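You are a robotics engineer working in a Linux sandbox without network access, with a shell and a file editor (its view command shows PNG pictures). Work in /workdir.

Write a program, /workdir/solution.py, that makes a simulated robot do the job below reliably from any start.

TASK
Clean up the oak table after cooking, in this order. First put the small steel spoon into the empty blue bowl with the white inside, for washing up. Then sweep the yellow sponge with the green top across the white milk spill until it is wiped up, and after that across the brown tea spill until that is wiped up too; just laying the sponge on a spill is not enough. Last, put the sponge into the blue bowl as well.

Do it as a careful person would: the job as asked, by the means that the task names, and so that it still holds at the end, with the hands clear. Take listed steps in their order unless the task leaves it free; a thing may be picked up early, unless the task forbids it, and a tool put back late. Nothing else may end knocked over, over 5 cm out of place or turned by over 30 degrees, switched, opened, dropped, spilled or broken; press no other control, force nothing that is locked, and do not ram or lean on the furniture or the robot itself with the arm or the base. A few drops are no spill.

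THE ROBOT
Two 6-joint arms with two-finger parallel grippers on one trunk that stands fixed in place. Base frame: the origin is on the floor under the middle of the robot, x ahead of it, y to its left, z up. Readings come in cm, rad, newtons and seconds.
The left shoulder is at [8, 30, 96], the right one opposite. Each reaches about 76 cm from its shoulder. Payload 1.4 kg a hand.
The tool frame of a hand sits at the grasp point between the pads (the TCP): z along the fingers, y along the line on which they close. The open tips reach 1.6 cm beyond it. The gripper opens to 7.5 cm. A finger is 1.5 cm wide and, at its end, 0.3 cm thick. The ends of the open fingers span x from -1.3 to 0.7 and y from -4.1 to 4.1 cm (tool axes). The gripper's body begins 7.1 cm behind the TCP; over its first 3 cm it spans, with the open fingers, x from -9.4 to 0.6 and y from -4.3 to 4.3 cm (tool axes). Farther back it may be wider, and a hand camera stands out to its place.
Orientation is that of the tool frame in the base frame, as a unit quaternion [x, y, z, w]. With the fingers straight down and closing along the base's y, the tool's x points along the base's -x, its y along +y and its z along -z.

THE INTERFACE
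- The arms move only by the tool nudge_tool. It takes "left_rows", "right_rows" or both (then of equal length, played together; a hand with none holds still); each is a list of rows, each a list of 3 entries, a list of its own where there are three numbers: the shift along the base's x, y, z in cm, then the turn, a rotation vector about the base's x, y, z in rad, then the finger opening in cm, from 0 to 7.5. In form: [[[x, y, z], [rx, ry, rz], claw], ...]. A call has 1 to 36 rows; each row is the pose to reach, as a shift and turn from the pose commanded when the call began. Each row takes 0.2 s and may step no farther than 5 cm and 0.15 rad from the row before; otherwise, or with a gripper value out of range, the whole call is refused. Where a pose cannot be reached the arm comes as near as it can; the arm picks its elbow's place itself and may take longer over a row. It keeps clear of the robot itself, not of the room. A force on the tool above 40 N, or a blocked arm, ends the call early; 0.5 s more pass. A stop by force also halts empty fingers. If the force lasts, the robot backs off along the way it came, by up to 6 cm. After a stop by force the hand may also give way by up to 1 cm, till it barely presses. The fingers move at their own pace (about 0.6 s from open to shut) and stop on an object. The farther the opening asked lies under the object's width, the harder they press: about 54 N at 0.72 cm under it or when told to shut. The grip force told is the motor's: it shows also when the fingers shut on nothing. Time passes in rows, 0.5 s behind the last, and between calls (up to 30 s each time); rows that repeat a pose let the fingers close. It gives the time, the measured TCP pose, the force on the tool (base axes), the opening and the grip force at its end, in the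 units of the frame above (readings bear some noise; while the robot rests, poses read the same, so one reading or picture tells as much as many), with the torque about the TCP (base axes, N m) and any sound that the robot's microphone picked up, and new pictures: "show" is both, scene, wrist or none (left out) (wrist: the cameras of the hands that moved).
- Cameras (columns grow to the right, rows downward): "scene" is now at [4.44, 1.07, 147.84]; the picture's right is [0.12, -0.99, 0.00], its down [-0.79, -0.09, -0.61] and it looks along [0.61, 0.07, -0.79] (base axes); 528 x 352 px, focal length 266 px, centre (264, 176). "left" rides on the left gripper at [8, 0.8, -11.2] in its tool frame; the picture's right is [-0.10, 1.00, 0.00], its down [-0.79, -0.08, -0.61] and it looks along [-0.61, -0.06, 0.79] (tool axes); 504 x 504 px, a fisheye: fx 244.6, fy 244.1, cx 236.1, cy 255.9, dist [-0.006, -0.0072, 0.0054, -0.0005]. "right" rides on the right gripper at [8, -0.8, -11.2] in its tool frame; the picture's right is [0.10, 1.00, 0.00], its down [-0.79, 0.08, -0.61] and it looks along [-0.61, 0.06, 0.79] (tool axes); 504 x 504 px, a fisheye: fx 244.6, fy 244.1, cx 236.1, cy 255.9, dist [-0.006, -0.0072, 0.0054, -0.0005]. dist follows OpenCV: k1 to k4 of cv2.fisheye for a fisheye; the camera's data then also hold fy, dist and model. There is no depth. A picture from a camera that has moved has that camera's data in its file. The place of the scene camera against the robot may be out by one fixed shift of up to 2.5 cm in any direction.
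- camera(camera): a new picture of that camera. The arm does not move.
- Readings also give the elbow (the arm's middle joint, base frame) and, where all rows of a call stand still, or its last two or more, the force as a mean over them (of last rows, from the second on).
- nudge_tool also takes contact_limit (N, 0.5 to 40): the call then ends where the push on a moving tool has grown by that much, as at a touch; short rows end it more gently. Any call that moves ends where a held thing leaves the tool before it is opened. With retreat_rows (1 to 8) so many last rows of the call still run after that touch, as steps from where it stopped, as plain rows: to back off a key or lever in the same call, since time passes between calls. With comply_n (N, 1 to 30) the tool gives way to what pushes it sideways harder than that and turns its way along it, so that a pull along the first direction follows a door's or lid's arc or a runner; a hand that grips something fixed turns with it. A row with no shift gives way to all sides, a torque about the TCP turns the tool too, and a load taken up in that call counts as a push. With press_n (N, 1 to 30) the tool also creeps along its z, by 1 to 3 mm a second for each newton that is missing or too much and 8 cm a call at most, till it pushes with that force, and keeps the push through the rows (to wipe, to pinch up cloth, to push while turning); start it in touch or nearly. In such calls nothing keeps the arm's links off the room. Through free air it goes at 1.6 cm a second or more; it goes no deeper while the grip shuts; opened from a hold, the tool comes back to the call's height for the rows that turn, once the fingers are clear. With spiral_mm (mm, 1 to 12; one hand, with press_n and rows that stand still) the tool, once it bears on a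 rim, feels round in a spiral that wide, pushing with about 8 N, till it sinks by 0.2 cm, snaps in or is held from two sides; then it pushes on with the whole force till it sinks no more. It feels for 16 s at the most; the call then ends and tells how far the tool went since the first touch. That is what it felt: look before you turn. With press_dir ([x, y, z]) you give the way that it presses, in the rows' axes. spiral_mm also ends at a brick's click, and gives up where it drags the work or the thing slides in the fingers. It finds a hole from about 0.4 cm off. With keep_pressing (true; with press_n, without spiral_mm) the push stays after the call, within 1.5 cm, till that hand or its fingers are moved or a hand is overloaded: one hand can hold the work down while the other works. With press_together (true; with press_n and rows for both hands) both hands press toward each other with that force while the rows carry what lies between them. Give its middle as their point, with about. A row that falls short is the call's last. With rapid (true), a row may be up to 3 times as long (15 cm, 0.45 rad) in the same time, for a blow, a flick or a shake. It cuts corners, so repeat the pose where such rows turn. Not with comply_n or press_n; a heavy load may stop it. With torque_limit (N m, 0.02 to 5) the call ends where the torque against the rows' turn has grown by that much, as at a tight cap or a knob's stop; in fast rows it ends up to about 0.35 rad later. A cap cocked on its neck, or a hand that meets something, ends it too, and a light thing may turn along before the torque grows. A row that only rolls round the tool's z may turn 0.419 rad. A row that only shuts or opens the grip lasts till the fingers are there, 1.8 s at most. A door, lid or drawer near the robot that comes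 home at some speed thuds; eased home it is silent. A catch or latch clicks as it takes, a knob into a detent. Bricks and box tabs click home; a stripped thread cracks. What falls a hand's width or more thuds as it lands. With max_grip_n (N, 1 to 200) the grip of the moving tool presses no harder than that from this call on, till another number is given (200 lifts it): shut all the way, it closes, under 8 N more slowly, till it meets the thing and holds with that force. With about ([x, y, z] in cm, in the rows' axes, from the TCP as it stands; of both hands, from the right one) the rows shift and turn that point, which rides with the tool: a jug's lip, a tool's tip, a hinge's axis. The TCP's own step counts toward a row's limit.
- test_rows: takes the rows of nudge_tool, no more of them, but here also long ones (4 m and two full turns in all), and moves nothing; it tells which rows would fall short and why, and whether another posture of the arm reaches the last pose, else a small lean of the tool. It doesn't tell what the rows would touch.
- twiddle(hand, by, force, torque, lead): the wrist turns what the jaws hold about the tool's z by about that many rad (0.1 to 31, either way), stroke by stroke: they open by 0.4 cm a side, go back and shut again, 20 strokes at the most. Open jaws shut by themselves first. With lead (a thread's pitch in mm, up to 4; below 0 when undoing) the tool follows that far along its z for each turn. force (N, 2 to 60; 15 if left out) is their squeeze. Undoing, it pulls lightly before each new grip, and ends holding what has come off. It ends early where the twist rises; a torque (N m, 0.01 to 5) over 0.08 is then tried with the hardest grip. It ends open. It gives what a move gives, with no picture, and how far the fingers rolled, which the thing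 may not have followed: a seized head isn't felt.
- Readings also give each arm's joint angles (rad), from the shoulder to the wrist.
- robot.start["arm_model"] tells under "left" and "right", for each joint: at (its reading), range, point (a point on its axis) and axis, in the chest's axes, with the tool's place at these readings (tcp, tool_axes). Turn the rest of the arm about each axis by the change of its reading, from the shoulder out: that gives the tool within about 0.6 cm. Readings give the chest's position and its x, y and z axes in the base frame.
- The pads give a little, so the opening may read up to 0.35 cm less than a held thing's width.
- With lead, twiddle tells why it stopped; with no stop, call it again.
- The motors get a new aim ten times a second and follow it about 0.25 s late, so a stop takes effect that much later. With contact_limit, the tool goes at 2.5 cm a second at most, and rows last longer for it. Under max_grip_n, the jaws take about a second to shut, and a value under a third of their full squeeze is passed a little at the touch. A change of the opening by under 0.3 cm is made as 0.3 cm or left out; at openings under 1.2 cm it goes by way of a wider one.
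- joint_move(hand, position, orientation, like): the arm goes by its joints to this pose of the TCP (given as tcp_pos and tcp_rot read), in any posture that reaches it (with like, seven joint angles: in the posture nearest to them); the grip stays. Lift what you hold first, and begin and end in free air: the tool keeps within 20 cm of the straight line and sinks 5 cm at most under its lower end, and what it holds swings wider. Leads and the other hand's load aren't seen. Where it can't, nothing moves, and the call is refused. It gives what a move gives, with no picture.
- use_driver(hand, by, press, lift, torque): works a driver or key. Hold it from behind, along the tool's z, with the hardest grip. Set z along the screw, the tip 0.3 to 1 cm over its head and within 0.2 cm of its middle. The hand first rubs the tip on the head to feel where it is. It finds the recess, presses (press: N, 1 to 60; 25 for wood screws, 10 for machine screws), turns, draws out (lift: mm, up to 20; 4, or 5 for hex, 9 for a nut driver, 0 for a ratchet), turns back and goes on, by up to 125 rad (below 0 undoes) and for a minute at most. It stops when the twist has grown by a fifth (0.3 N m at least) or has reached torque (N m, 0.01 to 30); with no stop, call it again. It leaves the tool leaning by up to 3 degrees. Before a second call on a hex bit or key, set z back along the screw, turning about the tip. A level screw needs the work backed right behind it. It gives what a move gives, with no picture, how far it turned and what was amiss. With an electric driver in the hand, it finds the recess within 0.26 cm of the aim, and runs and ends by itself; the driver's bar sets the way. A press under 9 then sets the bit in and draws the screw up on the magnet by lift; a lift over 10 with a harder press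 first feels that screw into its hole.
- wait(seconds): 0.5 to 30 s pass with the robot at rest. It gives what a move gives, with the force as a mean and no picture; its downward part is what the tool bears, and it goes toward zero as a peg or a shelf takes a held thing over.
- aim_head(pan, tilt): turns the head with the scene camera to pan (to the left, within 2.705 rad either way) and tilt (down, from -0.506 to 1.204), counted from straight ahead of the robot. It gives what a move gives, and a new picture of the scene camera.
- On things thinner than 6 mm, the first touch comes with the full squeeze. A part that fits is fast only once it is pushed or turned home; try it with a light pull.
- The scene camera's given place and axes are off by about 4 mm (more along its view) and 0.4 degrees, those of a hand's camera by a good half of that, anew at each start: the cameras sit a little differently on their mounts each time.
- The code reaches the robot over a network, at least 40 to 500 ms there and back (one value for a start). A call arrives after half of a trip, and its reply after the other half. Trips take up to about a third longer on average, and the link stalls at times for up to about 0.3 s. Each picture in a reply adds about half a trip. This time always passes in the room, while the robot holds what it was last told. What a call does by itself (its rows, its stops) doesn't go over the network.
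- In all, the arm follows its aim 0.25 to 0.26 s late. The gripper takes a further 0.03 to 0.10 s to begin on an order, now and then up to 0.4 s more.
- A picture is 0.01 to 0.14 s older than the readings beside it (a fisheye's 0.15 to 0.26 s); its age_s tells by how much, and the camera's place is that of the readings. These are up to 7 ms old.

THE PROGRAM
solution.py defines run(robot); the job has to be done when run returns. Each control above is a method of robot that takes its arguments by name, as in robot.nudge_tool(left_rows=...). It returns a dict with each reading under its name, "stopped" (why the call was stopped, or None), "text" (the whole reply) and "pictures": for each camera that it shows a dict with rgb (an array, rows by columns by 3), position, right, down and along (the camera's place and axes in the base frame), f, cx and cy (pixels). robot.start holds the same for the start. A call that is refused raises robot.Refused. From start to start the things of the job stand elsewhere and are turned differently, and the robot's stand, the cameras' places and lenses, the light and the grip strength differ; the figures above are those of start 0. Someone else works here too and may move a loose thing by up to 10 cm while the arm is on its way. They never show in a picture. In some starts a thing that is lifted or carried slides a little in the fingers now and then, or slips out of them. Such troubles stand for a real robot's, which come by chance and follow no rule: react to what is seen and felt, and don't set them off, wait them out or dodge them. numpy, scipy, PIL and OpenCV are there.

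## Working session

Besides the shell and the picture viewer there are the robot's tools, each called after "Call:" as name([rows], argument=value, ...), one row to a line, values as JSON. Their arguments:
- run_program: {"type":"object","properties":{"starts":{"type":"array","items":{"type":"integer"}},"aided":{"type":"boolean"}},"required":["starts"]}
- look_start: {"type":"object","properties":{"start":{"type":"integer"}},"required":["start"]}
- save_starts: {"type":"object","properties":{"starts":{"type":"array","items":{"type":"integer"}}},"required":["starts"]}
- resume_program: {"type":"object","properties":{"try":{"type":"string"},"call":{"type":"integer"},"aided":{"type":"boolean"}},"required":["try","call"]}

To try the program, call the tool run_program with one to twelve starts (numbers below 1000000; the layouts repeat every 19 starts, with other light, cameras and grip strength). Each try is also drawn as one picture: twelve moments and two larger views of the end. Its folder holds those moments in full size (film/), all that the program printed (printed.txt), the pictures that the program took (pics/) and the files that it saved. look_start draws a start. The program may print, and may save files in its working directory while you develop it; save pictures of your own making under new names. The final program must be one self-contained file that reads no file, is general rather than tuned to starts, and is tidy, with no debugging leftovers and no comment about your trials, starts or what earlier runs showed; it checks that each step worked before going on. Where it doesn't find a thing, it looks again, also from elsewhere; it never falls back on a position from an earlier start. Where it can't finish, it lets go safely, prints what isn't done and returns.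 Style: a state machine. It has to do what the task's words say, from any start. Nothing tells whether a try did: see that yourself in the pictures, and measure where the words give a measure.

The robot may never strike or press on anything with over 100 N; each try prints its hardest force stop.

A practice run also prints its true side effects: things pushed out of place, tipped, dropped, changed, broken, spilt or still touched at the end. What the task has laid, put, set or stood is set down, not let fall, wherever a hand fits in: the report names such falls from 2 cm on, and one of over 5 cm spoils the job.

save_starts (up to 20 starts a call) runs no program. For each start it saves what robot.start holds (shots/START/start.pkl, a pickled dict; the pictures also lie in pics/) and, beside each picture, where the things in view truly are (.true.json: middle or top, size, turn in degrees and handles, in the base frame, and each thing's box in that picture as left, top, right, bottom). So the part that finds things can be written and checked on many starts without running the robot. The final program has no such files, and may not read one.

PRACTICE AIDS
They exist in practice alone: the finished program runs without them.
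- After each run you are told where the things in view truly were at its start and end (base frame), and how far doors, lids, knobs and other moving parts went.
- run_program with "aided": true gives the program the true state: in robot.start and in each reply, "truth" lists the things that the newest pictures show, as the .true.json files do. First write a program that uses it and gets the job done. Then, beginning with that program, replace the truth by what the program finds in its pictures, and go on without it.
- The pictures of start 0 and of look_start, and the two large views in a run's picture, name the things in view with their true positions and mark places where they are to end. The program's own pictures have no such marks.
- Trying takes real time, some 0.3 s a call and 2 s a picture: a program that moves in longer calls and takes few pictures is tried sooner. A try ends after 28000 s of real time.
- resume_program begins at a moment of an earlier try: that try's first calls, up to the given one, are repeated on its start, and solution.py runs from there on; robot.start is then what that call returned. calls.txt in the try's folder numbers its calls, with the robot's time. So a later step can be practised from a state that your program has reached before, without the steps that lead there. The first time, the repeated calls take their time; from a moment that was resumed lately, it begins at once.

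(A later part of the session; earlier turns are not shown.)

```bash
cd /workdir; ls -la . dev runs; cat dev/p0_head.py; cat dev/p1_vision.py
```

```text
.:
total 36
drwxr-xr-x  7 agent agent 4096 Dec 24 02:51 .
drwxr-xr-x 22 root  root  4096 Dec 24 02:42 ..
drwxr-xr-x  2 agent agent 4096 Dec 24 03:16 dev
drwxr-xr-x  2 agent agent 4096 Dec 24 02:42 pics
drwxr-xr-x  8 agent agent 4096 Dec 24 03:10 runs
drwxr-xr-x 20 agent agent 4096 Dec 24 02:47 shots
-rw-r--r--  1 agent agent 5711 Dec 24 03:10 solution.py
drwxr-xr-x  3 agent agent 4096 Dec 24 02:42 start0

dev:
total 84
drwxr-xr-x 2 agent agent  4096 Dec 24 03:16 .
drwxr-xr-x 7 agent agent  4096 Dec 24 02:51 ..
-rw-r--r-- 1 agent agent  1053 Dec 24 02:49 common.py
-rw-r--r-- 1 agent agent  2041 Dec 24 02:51 exp1.py
-rw-r--r-- 1 agent agent  2233 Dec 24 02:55 exp2.py
-rw-r--r-- 1 agent agent  1514 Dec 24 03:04 exp3.py
-rw-r--r-- 1 agent agent  3009 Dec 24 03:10 exp4.py
-rw-r--r-- 1 agent agent  1087 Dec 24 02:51 explib.py
-rw-r--r-- 1 agent agent  1615 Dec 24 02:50 kin.py
-rw-r--r-- 1 agent agent   552 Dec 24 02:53 mont.py
-rw-r--r-- 1 agent agent  3071 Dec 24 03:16 p0_head.py
-rw-r--r-- 1 agent agent 14236 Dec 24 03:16 p1_vision.py
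-rw-r--r-- 1 agent agent   839 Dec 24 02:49 t1.py
-rw-r--r-- 1 agent agent   543 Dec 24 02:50 t2.py
-rw-r--r-- 1 agent agent  1215 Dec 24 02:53 t3.py
-rw-r--r-- 1 agent agent   631 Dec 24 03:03 t4.py
-rw-r--r-- 1 agent agent   521 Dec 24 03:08 t5.py
-rw-r--r-- 1 agent agent  1084 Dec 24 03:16 tv.py

runs:
total 32
drwxr-xr-x 8 agent agent 4096 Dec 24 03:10 .
drwxr-xr-x 7 agent agent 4096 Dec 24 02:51 ..
drwxr-xr-x 4 agent agent 4096 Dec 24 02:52 002_start0
drwxr-xr-x 4 agent agent 4096 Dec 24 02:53 002_start4
drwxr-xr-x 4 agent agent 4096 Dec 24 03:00 003_start4
drwxr-xr-x 4 agent agent 4096 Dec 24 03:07 004_start4
drwxr-xr-x 4 agent agent 4096 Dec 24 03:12 005_start12
drwxr-xr-x 4 agent agent 4096 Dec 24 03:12 005_start5
"""Clean up the table: spoon into the bowl, wipe up the milk, then the tea, sponge into the bowl.

A state machine. SURVEY looks at the table with both hands parked and picks the next open step;
the other states each do one move of that step, check it, and lead back to SURVEY.
Lengths are in cm and angles in rad, in the base frame. A hand pose is (x, y, z, heading, lean):
the fingers close level, across the heading, and lean from straight down toward the heading.
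"""
from dataclasses import dataclass, replace
from enum import Enum, auto

import cv2
import numpy as np
from scipy.ndimage import map_coordinates
from scipy.optimize import least_squares
from scipy.spatial import ConvexHull
from scipy.spatial.transform import Rotation

TABLE = 85.0                            # nominal height of the top; touch and sight refine it
ZONE = ((20.0, 80.0), (-58.0, 50.0))    # x and y range that the hands can work in
BOWL_RADIUS, BOWL_HEIGHT = 7.4, 6.8
SPONGE_LENGTH, SPONGE_WIDTH, SPONGE_HEIGHT = 9.0, 6.0, 3.2
SPONGE_PAD = 0.7                        # thickness of the green top
SPOON_LENGTH = 14.0
OPEN = 7.5
UP = np.array([0.0, 0.0, 1.0])


class Setback(Exception):
    """A move did not work out: make the hands safe and look again."""


class Stuck(Exception):
    """The job cannot be carried on."""


@dataclass
class Thing:
    """Where something lies: its middle on the table top, and the way its length points.

    A spoon's yaw points to the end of its handle. A sponge on its side has its green face to the right.
    """
    at: np.ndarray
    yaw: float = 0.0
    on_side: bool = False
    in_bowl: bool = False


# ---------------------------------------------------------------- geometry

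def wrap(angle):
    return (angle + np.pi) % (2 * np.pi) - np.pi


def bearing(angle):
    """Level unit vectors at these angles from the base's x."""
    angle = np.asarray(angle, float)
    return np.stack([np.cos(angle), np.sin(angle), np.zeros_like(angle)], -1)


def azimuth(vector):
    return np.arctan2(vector[..., 1], vector[..., 0])


def apart(a, b):
    """Level distance."""
    return np.linalg.norm((a - b)[..., :2], axis=-1)


def on_table(x, y):
    return np.array([x, y, TABLE])


def ring(radius, count):
    return radius * bearing(np.arange(count) * 2 * np.pi / count)


def laid_out(points, at, yaw):
    """Points of a thing's own frame, for the thing at these places and yaws: shape (..., points, 3)."""
    along, across = bearing(yaw)[..., None, :], bearing(yaw + np.pi / 2)[..., None, :]
    return at[..., None, :] + points[:, :1] * along + points[:, 1:2] * across + points[:, 2:] * UP


def rounded_box(length, width, heights, corner):
    """Points whose hull is an upright box with rounded corners."""
    angles = (np.arange(4)[:, None] + np.linspace(0, 1, 5)).ravel() * np.pi / 2
    signs = np.repeat([[1, 1, 0], [-1, 1, 0], [-1, -1, 0], [1, -1, 0]], 5, axis=0)
    outline = signs * [length / 2 - corner, width / 2 - corner, 0] + corner * bearing(angles)
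    return np.vstack([outline + height * UP for height in heights])


# ---------------------------------------------------------------- pictures

class View:
    """One picture with its camera. A hand camera's view also has the hand's place and axes."""

    def __init__(self, picture, tcp=None, tool=None):
        self.rgb = picture["rgb"].astype(np.float32)
        self.position = np.array(picture["position"], float)
        self.axes = np.array([picture["right"], picture["down"], picture["along"]], float)
        self.focal = np.array([picture["f"], picture.get("fy", picture["f"])])
        self.centre = np.array([picture["cx"], picture["cy"]]) - 0.5
        self.tcp, self.tool = tcp, tool
        self.angles = np.linspace(0, 1.35, 400)
        if picture.get("model") == "fisheye":
            self.radii = self.angles * np.polyval([*picture["dist"][::-1], 1], self.angles ** 2)
        else:
            self.radii = np.tan(self.angles)
        rows, columns = np.indices(self.rgb.shape[:2])
        self.rays = self.rays_at(np.stack([columns, rows], -1))
        self.clear = np.ones(rows.shape, bool) if tcp is None else self.past_the_hand()

    def project(self, points):
        local = (points - self.position) @ self.axes.T
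        off_axis = np.linalg.norm(local[..., :2], axis=-1) + 1e-9
        radius = np.interp(np.arctan2(off_axis, local[..., 2]), self.angles, self.radii)
        return self.centre + self.focal * local[..., :2] * (radius / off_axis)[..., None]

    def rays_at(self, pixels):
        offset = (pixels - self.centre) / self.focal
        radius = np.linalg.norm(offset, axis=-1, keepdims=True) + 1e-9
        angle = np.interp(radius, self.radii, self.angles)
        return np.concatenate([offset / radius * np.sin(angle), np.cos(angle)], -1) @ self.axes

    def hit(self, rays, height):
        """Where rays meet the level plane at this height."""
        return self.position + rays * (height - self.position[2]) / np.minimum(rays[..., 2:], -0.02)

    def past_the_hand(self):
        """The pixels inside the lens's circle that the open fingers and the gripper leave free."""
        rays, eye = self.rays @ self.tool, (self.position - self.tcp) @ self.tool
        level = eye + rays * (1.8 - eye[2]) / np.maximum(rays[..., 2:], 0.02)
        between = (np.abs(level[..., 1]) < 3.2) & (level[..., 0] > -9)
        return ((level[..., 0] > 1.0) | between) & (self.rays @ self.axes[2] > np.cos(1.02))


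class Colours:
    """Colour maps that shade changes little: log ratios of the channels."""

    def __init__(self, rgb):
        logs = np.log(np.maximum(rgb, 0) + 5)
        self.red = logs[..., 0] - logs[..., 1]
        self.yellow = logs[..., 1] - logs[..., 2]
        self.white = logs.min(-1)
        self.bright = logs.max(-1)
        self.tint = np.abs(self.red - 0.05) + np.abs(self.yellow - 0.1)


class TopView(Colours):
    """A picture redrawn from straight above, true to scale at one height."""

    def __init__(self, view, height, zone=ZONE, step=0.25):
        self.corner, self.step = np.array([zone[0][0], zone[1][0]]), step
        x, y = np.meshgrid(np.arange(*zone[0], step), np.arange(*zone[1], step), indexing="ij")
        self.points = np.stack([x, y, np.full_like(x, TABLE)], -1)
        u, v = np.moveaxis(view.project(self.points + (height - TABLE) * UP).astype(np.float32), -1, 0)
        self.seen = cv2.remap(view.clear.astype(np.uint8), u, v, cv2.INTER_NEAREST) > 0
        rgb = cv2.remap(cv2.GaussianBlur(view.rgb, (0, 0), 0.7), u, v, cv2.INTER_LINEAR)
        if not self.seen.any():
            raise Setback("the camera does not see the place")
        rgb[~self.seen] = np.median(rgb[self.seen], axis=0)
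        super().__init__(rgb)

    def sample(self, values, points, order=0):
        cells = np.moveaxis((points[..., :2] - self.corner) / self.step, -1, 0)
        return map_coordinates(values, cells, order=order, mode="nearest")

    def smooth(self, values, sigma):
        return cv2.GaussianBlur(values.astype(np.float32), (0, 0), sigma / self.step)

    def wood(self):
        """Cells with the colour of the table top."""
        warm = self.seen & (self.tint > 0.3) & (self.red > 0.15)
        like = self.seen & (self.tint > 0.17)
        for values, spread in ((self.red, 0.22), (self.yellow, 0.3), (self.bright, 0.7)):
            like &= np.abs(values - np.median(values[warm] if warm.any() else values)) < spread
        return like


def around(at, half):
    return (at[0] - half, at[0] + half), (at[1] - half, at[1] + half)


@dataclass
class Fit:
    """A thing fitted to a picture, with the hand's true tilt and rise against its readings."""
    thing: Thing
    tilt: np.ndarray
    rise: float
    misfit: float


def fit_outlines(view, outlines, guess):
    """Fit convex shapes to the rays of their outlines: pairs of (rays, points of the shape)."""
    pivot = view.position if view.tcp is None else view.tcp
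    loose = np.array([30, 30, 3] + ([0.005, 0.005, 1.0] if view.tcp is None else [0.06, 0.06, 0.6]))
    start = np.array([guess.at[0], guess.at[1], guess.yaw, 0, 0, 0])
    ahead = outlines[0][0].mean(0)
    frame = Rotation.align_vectors([UP], [ahead])[0]

    def flat(rays):
        rays = frame.apply(rays)
        return view.focal[0] * rays[:, :2] / np.maximum(rays[:, 2:], 1e-3)

    def gaps(p):
        turn = Rotation.from_rotvec([p[3], p[4], 0])
        eye = pivot + turn.apply(view.position - pivot) + p[5] * UP
        found = []
        for pixels, shape in seen:
            rays = turn.inv().apply(laid_out(shape, on_table(p[0], p[1]), p[2]) - eye)
            sides = ConvexHull(flat(rays), qhull_options="QJ").equations
            found.append((pixels @ sides[:, :2].T + sides[:, 2]).max(1))
        return np.concatenate(found)

    def residuals(p, scale):
        gap = gaps(p)
        robust = np.sign(gap) * scale * np.sqrt(np.log1p((gap / scale) ** 2))
        return np.concatenate([robust * np.sqrt(20 / len(gap)), (p - start) / loose])

    seen = [(flat(rays), shape) for rays, shape in outlines]
    best = start
    for scale in (20.0, 2.0):
        best = least_squares(residuals, best, args=(scale,), x_scale=[1, 1, 0.1, 0.05, 0.05, 0.5],
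                             method="lm", max_nfev=300).x
    return Fit(replace(guess, at=on_table(best[0], best[1]), yaw=best[2]),
               np.array([best[3], best[4], 0]), best[5], np.percentile(np.abs(gaps(best)), 70))


def outline_rays(view, mask):
    """Rays through the border of a mask's largest part, except where something hides it."""
    double = cv2.resize(mask.astype(np.float32), None, fx=3, fy=3, interpolation=cv2.INTER_LINEAR)
    contours, _ = cv2.findContours((double > 0.5).astype(np.uint8), cv2.RETR_EXTERNAL, cv2.CHAIN_APPROX_NONE)
    pixels = (max(contours, key=len)[:, 0] - 1) / 3
    free = cv2.erode(view.clear.astype(np.uint8), np.ones((7, 7), np.uint8), borderValue=0)
    columns, rows = np.clip(pixels, 0, None).astype(int).T
    pixels = pixels[free[rows, columns] > 0]
    return view.rays_at(pixels[::max(1, len(pixels) // 120)])


def find_sponge(view, bowl=None):
    """The yellow and green blob of a sponge's size, fitted lying flat or on its side."""
    rgb = cv2.GaussianBlur(view.rgb, (0, 0), 0.7)
    colours = Colours(rgb)
    spots = view.hit(view.rays, TABLE + SPONGE_HEIGHT)
    area = ((spots - view.position) ** 2).sum(-1) / view.focal.prod()
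    inside = view.clear & (colours.bright > 2.9)
    for axis, (low, high) in enumerate(ZONE):
        inside &= (spots[..., axis] > low - 10) & (spots[..., axis] < high)
    green = inside & (colours.red < -0.06) & (colours.yellow - colours.red > 0.25)
    both = green | inside & (colours.yellow - colours.red > 0.4)
    both = cv2.morphologyEx(both.astype(np.uint8), cv2.MORPH_OPEN, np.ones((3, 3), np.uint8))
    count, labels = cv2.connectedComponents(both)
    sizes, greens = (np.bincount(labels.ravel(), (area * m).ravel(), count) for m in (both, green))
    greens[(sizes < 14) | (sizes > 130)] = 0
    if greens.max() < 0.6:
        return None
    whole = labels == greens.argmax()
    green &= whole
    if bowl is not None and apart(view.hit(view.rays[whole].mean(0), TABLE + BOWL_HEIGHT), bowl.at) < 5.5:
        return Fit(Thing(bowl.at, in_bowl=True), np.zeros(3), 0.0, 0.0)

    def guess(mask):
        (x, y), (a, b), angle = cv2.minAreaRect(spots[mask][:, :2].astype(np.float32))
        return Thing(on_table(x, y), np.radians(angle) + (np.pi / 2 if b > a else 0))

    outline = outline_rays(view, whole)
    if len(outline) < 20:
        return None
    flat = (outline, rounded_box(SPONGE_LENGTH, SPONGE_WIDTH, (0, SPONGE_HEIGHT), 0.6))
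    fits = []
    if green.sum() > 0.3 * whole.sum():
        pad = rounded_box(SPONGE_LENGTH, SPONGE_WIDTH, (SPONGE_HEIGHT - SPONGE_PAD, SPONGE_HEIGHT), 0.6)
        fits.append(fit_outlines(view, [flat, (outline_rays(view, green), pad)], guess(green)))
    if not fits or fits[0].misfit > 2.0:
        upright = (outline, flat[1][:, [0, 2, 1]] + [0, -SPONGE_HEIGHT / 2, SPONGE_WIDTH / 2])
        for turn in np.arange(4) * np.pi / 4:
            first = replace(guess(whole), yaw=guess(whole).yaw + turn)
            fits.append(fit_outlines(view, [flat], first))
            fits.append(fit_outlines(view, [upright], replace(first, on_side=True)))
    best = min(fits, key=lambda fit: fit.misfit)
    if best.thing.on_side:
        to_green = view.rays[green].mean(0) - view.rays[whole].mean(0)
        best.thing.yaw += np.pi * (to_green @ bearing(best.thing.yaw + np.pi / 2) > 0)
    return best if best.misfit < 4.0 else None


def find_bowl(view, zone=ZONE):
    """The white disc of the rim's size with some blue at its border."""
    top = TopView(view, TABLE + BOWL_HEIGHT, zone)
    top.seen[:] = True
    white = top.smooth(top.white - 2 * np.minimum(top.tint, 0.4), 0.25)
    spokes = ring(1.0, 48)
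    centres = top.points[::2, ::2].reshape(-1, 1, 3)
    inner, outer = (top.sample(white, centres + (BOWL_RADIUS + d) * spokes) for d in (-0.9, 0.9))
    scores = np.clip(inner - outer, 0, 0.6).mean(1) / 0.6
    centre = centres[scores.argmax(), 0]
    if scores.max() < 0.4:
        return None
    border = centre + np.vstack([ring(radius, 90) for radius in np.arange(6.5, 11, 0.25)])
    if view.tcp is None and (top.sample(top.red + top.yellow, border) < -0.1).sum() < 5:
        return None
    radii = np.arange(-1.4, 1.4, 0.05) + BOWL_RADIUS
    points = centre + BOWL_HEIGHT * UP + radii[:, None, None] * spokes
    pixels = view.project(points)[..., ::-1]
    whiteness = Colours(cv2.GaussianBlur(view.rgb, (0, 0), 0.8))
    profile = map_coordinates(np.exp(whiteness.white), np.moveaxis(pixels, -1, 0), order=1, mode="nearest")
    steps = profile[:-4] - profile[4:]
    edge = points[steps.argmax(0) + 2, np.arange(len(spokes))]
    beyond = profile[np.minimum(steps.argmax(0) + 8, len(radii) - 1), np.arange(len(spokes))]
    rays = (edge - view.position)[profile.max(0) > 1.4 * beyond]
    if len(rays) < 16:
        return None
    rays /= np.linalg.norm(rays, axis=1, keepdims=True)
    fit = fit_outlines(view, [(rays, ring(BOWL_RADIUS, 72) + BOWL_HEIGHT * UP)], Thing(centre))
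    fit.score = scores.max()
    return fit


def find_spoon(view, zone=ZONE):
    """The grey streak with a wide head that has wood on both sides."""
    top = TopView(view, TABLE + 0.7, zone, 0.2)
    tint = top.smooth(np.minimum(top.tint, 0.9), 0.15)
    stations = np.linspace(0.5 - SPOON_LENGTH / 2, SPOON_LENGTH / 2 - 0.5, 14)
    head = (stations > -6.2) & (stations < -3)
    body, flank = np.where(head, 0.9, 0.1), np.where(stations < -2, 2.7, 1.5)
    probes = np.stack([np.stack([stations, side, 0 * side], -1)
                       for side in (-flank, -body, 0 * body, body, flank)]).reshape(-1, 3)

    def best_of(centres, yaws, order):
        scores = []
        for yaw in yaws:
            values = top.sample(tint, laid_out(probes, centres, yaw), order).reshape(len(centres), 5, -1)
            contrast = np.minimum(values[:, 0], values[:, 4]) - values[:, 1:4].mean(1)
            scores.append(np.tanh(contrast / 0.25).mean(1))
        turn, place = np.unravel_index(np.argmax(scores), np.shape(scores))
        return Thing(centres[place], yaws[turn]), scores[turn][place]

    greyer = top.smooth(tint, 1.2) - tint > 0.04
    centres = top.points[::2, ::2][greyer[::2, ::2]]
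    if not len(centres):
        return None
    spoon, _ = best_of(centres, np.radians(np.arange(0, 360, 5)), 0)
    nudges = np.stack(np.meshgrid(np.arange(-12, 13) * 0.1, np.arange(-5, 6) * 0.1, [0.0]), -1).reshape(-1, 3)
    spoon, score = best_of(laid_out(nudges, spoon.at, spoon.yaw), spoon.yaw + np.radians(np.arange(-5, 6)), 1)
    spoon.score = score
    return spoon if score > 0.0 else None


def find_front_edge(top):
    """The table's near edge, x = a + b y: the longest line with the bright top beyond it."""
    y = np.arange(-40.0, 40.0)
    lines = np.stack(np.meshgrid(np.arange(ZONE[0][0] + 1, 55, 0.25), np.arange(-0.3, 0.3, 0.01)), -1).reshape(-1, 2)
    points = np.stack(np.broadcast_arrays(lines[:, :1] + lines[:, 1:] * y, y), -1)
    step = top.sample(top.bright, points + [0.6, 0]) - top.sample(top.bright, points - [0.6, 0])
    return lines[np.clip(step, 0, 0.7).mean(1).argmax()]


def spill_mark(top, name):
    """The map on which a spill stands out: milk is greyer than the wood, tea is yellower."""
    return top.smooth(-top.tint if name == "milk" else top.yellow, 0.3)


def find_spill(top, name):
    """The middle of the puddle: a patch that stands out from the bare wood all around it."""
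    mark, wood = spill_mark(top, name), top.wood().astype(np.float32)
    centres = top.points[::2, ::2].reshape(-1, 1, 3)
    centres = centres[top.sample(wood, centres + ring(5.2, 24)).mean(1) > 0.7]
    if not len(centres):
        return None
    disc = centres + np.vstack([ring(0.7, 4), ring(1.4, 8), ring(2.0, 12)])
    outside = np.percentile(top.sample(mark, centres + ring(4.8, 24)), 80, axis=1)
    scores = np.percentile(top.sample(mark, disc), 35, axis=1) - outside
    if name == "tea":
        redder = np.median(top.sample(top.red, disc), axis=1) - np.median(top.sample(top.red, centres + ring(4.8, 24)), axis=1)
        scores[redder < -0.02] = 0
    return centres[:, 0], scores
```

```bash
cd /workdir; cat dev/kin.py dev/explib.py dev/common.py dev/tv.py dev/mont.py
```

```text
import numpy as np
from scipy.spatial.transform import Rotation as Rot
def rotm(v):
    v=np.asarray(v,float); a=np.linalg.norm(v)
    if a<1e-12: return np.eye(3)
    k=v/a; K=np.array([[0,-k[2],k[1]],[k[2],0,-k[0]],[-k[1],k[0],0]])
    return np.eye(3)+np.sin(a)*K+(1-np.cos(a))*K@K
def rotv(R): return Rot.from_matrix(R).as_rotvec()
def tool_rot(heading,lean):
    return rotm([0,0,heading])@rotm([0,-lean,0])@np.diag([-1.,1,-1])
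class Kin:
    def __init__(s,start,side):
        m=start['arm_model'][side]; c=np.array(start['chest position'])
        use=[i for i,r in enumerate(m['range']) if r[1]>r[0]]
        s.use=use
        s.at=np.array(m['at'])[use]; s.lo,s.hi=np.array(m['range'])[use].T
        s.pt=np.array(m['point'])[use]+c; s.ax=np.array(m['axis'])[use]; s.ax/=np.linalg.norm(s.ax,axis=1)[:,None]
        s.tcp=np.array(m['tcp'])+c; s.R0=Rot.from_matrix(np.array(m['tool_axes']).T).as_matrix()
    def fk(s,q):
        R=np.eye(3); t=np.zeros(3); P=[];A=[]
        for p,a,d in zip(s.pt,s.ax,q-s.at):
            P.append(R@p+t); A.append(R@a)
            Rj=rotm(a*d); t=t+R@(p-Rj@p); R=R@Rj
        return R@s.tcp+t,R@s.R0,np.array(P),np.array(A)
    def ik(s,p,R,q=None,it=60):
        q=s.at.copy() if q is None else q.copy()
        lo=s.lo.copy(); lo[2]=0.3
        for _ in range(it):
            x,Rx,P,A=s.fk(q); e=np.r_[p-x,20*rotv(R@Rx.T)]
            if np.linalg.norm(e)<0.02: return q
            J=np.vstack([np.cross(A,x-P).T,20*A.T])
            d=np.linalg.solve(J.T@J+0.5*np.eye(6),J.T@e); d*=min(1,0.4/np.abs(d).max())
            q=np.clip(q+d,lo,s.hi)
        return None
import pickle, time
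LOG=[]
class Bot:
    def __init__(s,robot):
        s.robot=robot; s.r=robot.start; s.truth={}; s.note(robot.start,'start')
    def note(s,r,tag):
        s.r={**s.r,**r}; LOG.append((tag,r))
        for t in r.get('truth',[]) or []: s.truth[t['name']]=t
    def pose(s,h): return np.array(s.r[h+'_tcp_pos']),Rot.from_quat(s.r[h+'_tcp_rot']).as_matrix()
    def rows(s,h,p,R,op,step=2.5,n=None,hold=1):
        p0,R0=s.pose(h); d=np.array(p)-p0; w=rotv(R@R0.T)
        n=n or int(max(1,np.ceil(np.linalg.norm(d)/step),np.ceil(np.linalg.norm(w)/0.12)))
        return [[(d*k/n).tolist(),(w*k/n).tolist(),op] for k in list(range(1,n+1))+[n]*hold]
    def go(s,h,p,R,op=7.5,tag='',step=2.5,hold=1,**kw):
        r=s.robot.nudge_tool(**{h+'_rows':s.rows(h,p,R,op,step,hold=hold)},**kw); s.note(r,tag)
        q,Q=s.pose(h)
        print(tag,h,'t',r['time_s'],'pos',q,'err',(q-p).round(2),np.degrees(rotv(Q@R.T)).round(1),'F',r[h+'_ft_force'],'op',r[h+'_opening'],r[h+'_finger_force'],r['stopped'])
        return r
    def save(s): pickle.dump(LOG,open('log.pkl','wb'))
import numpy as np, cv2, pickle, json
def project(cam,P):
    d=np.asarray(P,float)-cam['position']
    x,y,z=d@np.array(cam['right']),d@np.array(cam['down']),d@np.array(cam['along'])
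    if cam.get('model')=='fisheye':
        r=np.hypot(x,y)+1e-9; th=np.arctan2(r,z); k=cam['dist']; t2=th*th
        td=th*(1+t2*(k[0]+t2*(k[1]+t2*(k[2]+t2*k[3]))))
        return np.stack([cam['cx']+cam['f']*td*x/r,cam['cy']+cam['fy']*td*y/r],-1)
    return np.stack([cam['cx']+cam['f']*x/z,cam['cy']+cam['f']*y/z],-1)
def top(cam,x0,x1,y0,y1,z,res):
    xs=np.arange(x1,x0,-res); ys=np.arange(y1,y0,-res)
    X,Y=np.meshgrid(xs,ys,indexing='ij')
    uv=project(cam,np.stack([X,Y,np.full_like(X,z)],-1)).astype(np.float32)
    return cv2.remap(cam['rgb'],uv[...,0],uv[...,1],cv2.INTER_CUBIC)
def load(i):
    s=pickle.load(open(f'/workdir/shots/{i}/start.pkl','rb')); T={}
    for c in ['scene','left','right']:
        for t in json.load(open(f'/workdir/shots/{i}/pics/000_{c}.true.json'))['things']: T[t['name']]=t
    return s,T
IDS=[i for i in range(19) if i!=8]
import sys,time
exec(open('p0_head.py').read()+open('p1_vision.py').read())
from common import load,IDS
for i in IDS:
    s,T=load(i); v=View(s['pictures']['scene']); t0=time.time()
    b=find_bowl(v); sp=find_spoon(v); g=find_sponge(v); top=TopView(v,TABLE); e=find_front_edge(top)
    d=lambda t,n:(t.at[:2]-T[n]['centre'][:2]).round(1)
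    o=f'{i} '
    if b: o+=f"bowl {d(b.thing,'cereal bowl')} {b.score:.2f} m{b.misfit:.1f} r{b.rise:.1f} "
    if sp: o+=f"spoon {d(sp,'steel spice spoon')} {np.degrees(wrap(sp.yaw-np.radians(T['steel spice spoon']['yaw']))):.0f} {sp.score:.2f} "
    if g: o+=f"sponge {d(g.thing,'sponge')} m{g.misfit:.1f} {g.thing.on_side} "
    m=np.array(T['round steel masala box']['centre']) if 'round steel masala box' in T else np.array([76.1,44.3,0])
    o+=f'edge {e[0]-m[0]:.1f} {e[1]:.2f} '
    for n in('milk','tea'):
        c,sc=find_spill(top,n); k=sc.argmax(); far=apart(c,c[k])>5; k2=np.where(far,sc,-1).argmax()
        o+=f'{n} {(c[k]-m)[:2].round(1)} {sc[k]:.2f}/{sc[k2]:.2f}@{(c[k2]-m)[:2].round(0)} '
    print(o,f'{time.time()-t0:.1f}s')
import sys,glob
from PIL import Image,ImageDraw
fs=[f for a in sys.argv[3:] for f in sorted(glob.glob(a))]
n=int(sys.argv[1]); sc=float(sys.argv[2])
ims=[Image.open(f).convert('RGB') for f in fs]
w=int(max(i.width for i in ims)*sc); h=int(max(i.height for i in ims)*sc)
W=Image.new('RGB',(w*n,h*((len(ims)+n-1)//n)))
for k,(f,i) in enumerate(zip(fs,ims)):
    i=i.resize((int(i.width*sc),int(i.height*sc)),Image.LANCZOS); ImageDraw.Draw(i).text((2,2),'/'.join(f.split('/')[-3:]),fill=(255,255,0))
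    W.paste(i,((k%n)*w,(k//n)*h))
W.save('/tmp/a.png')
```

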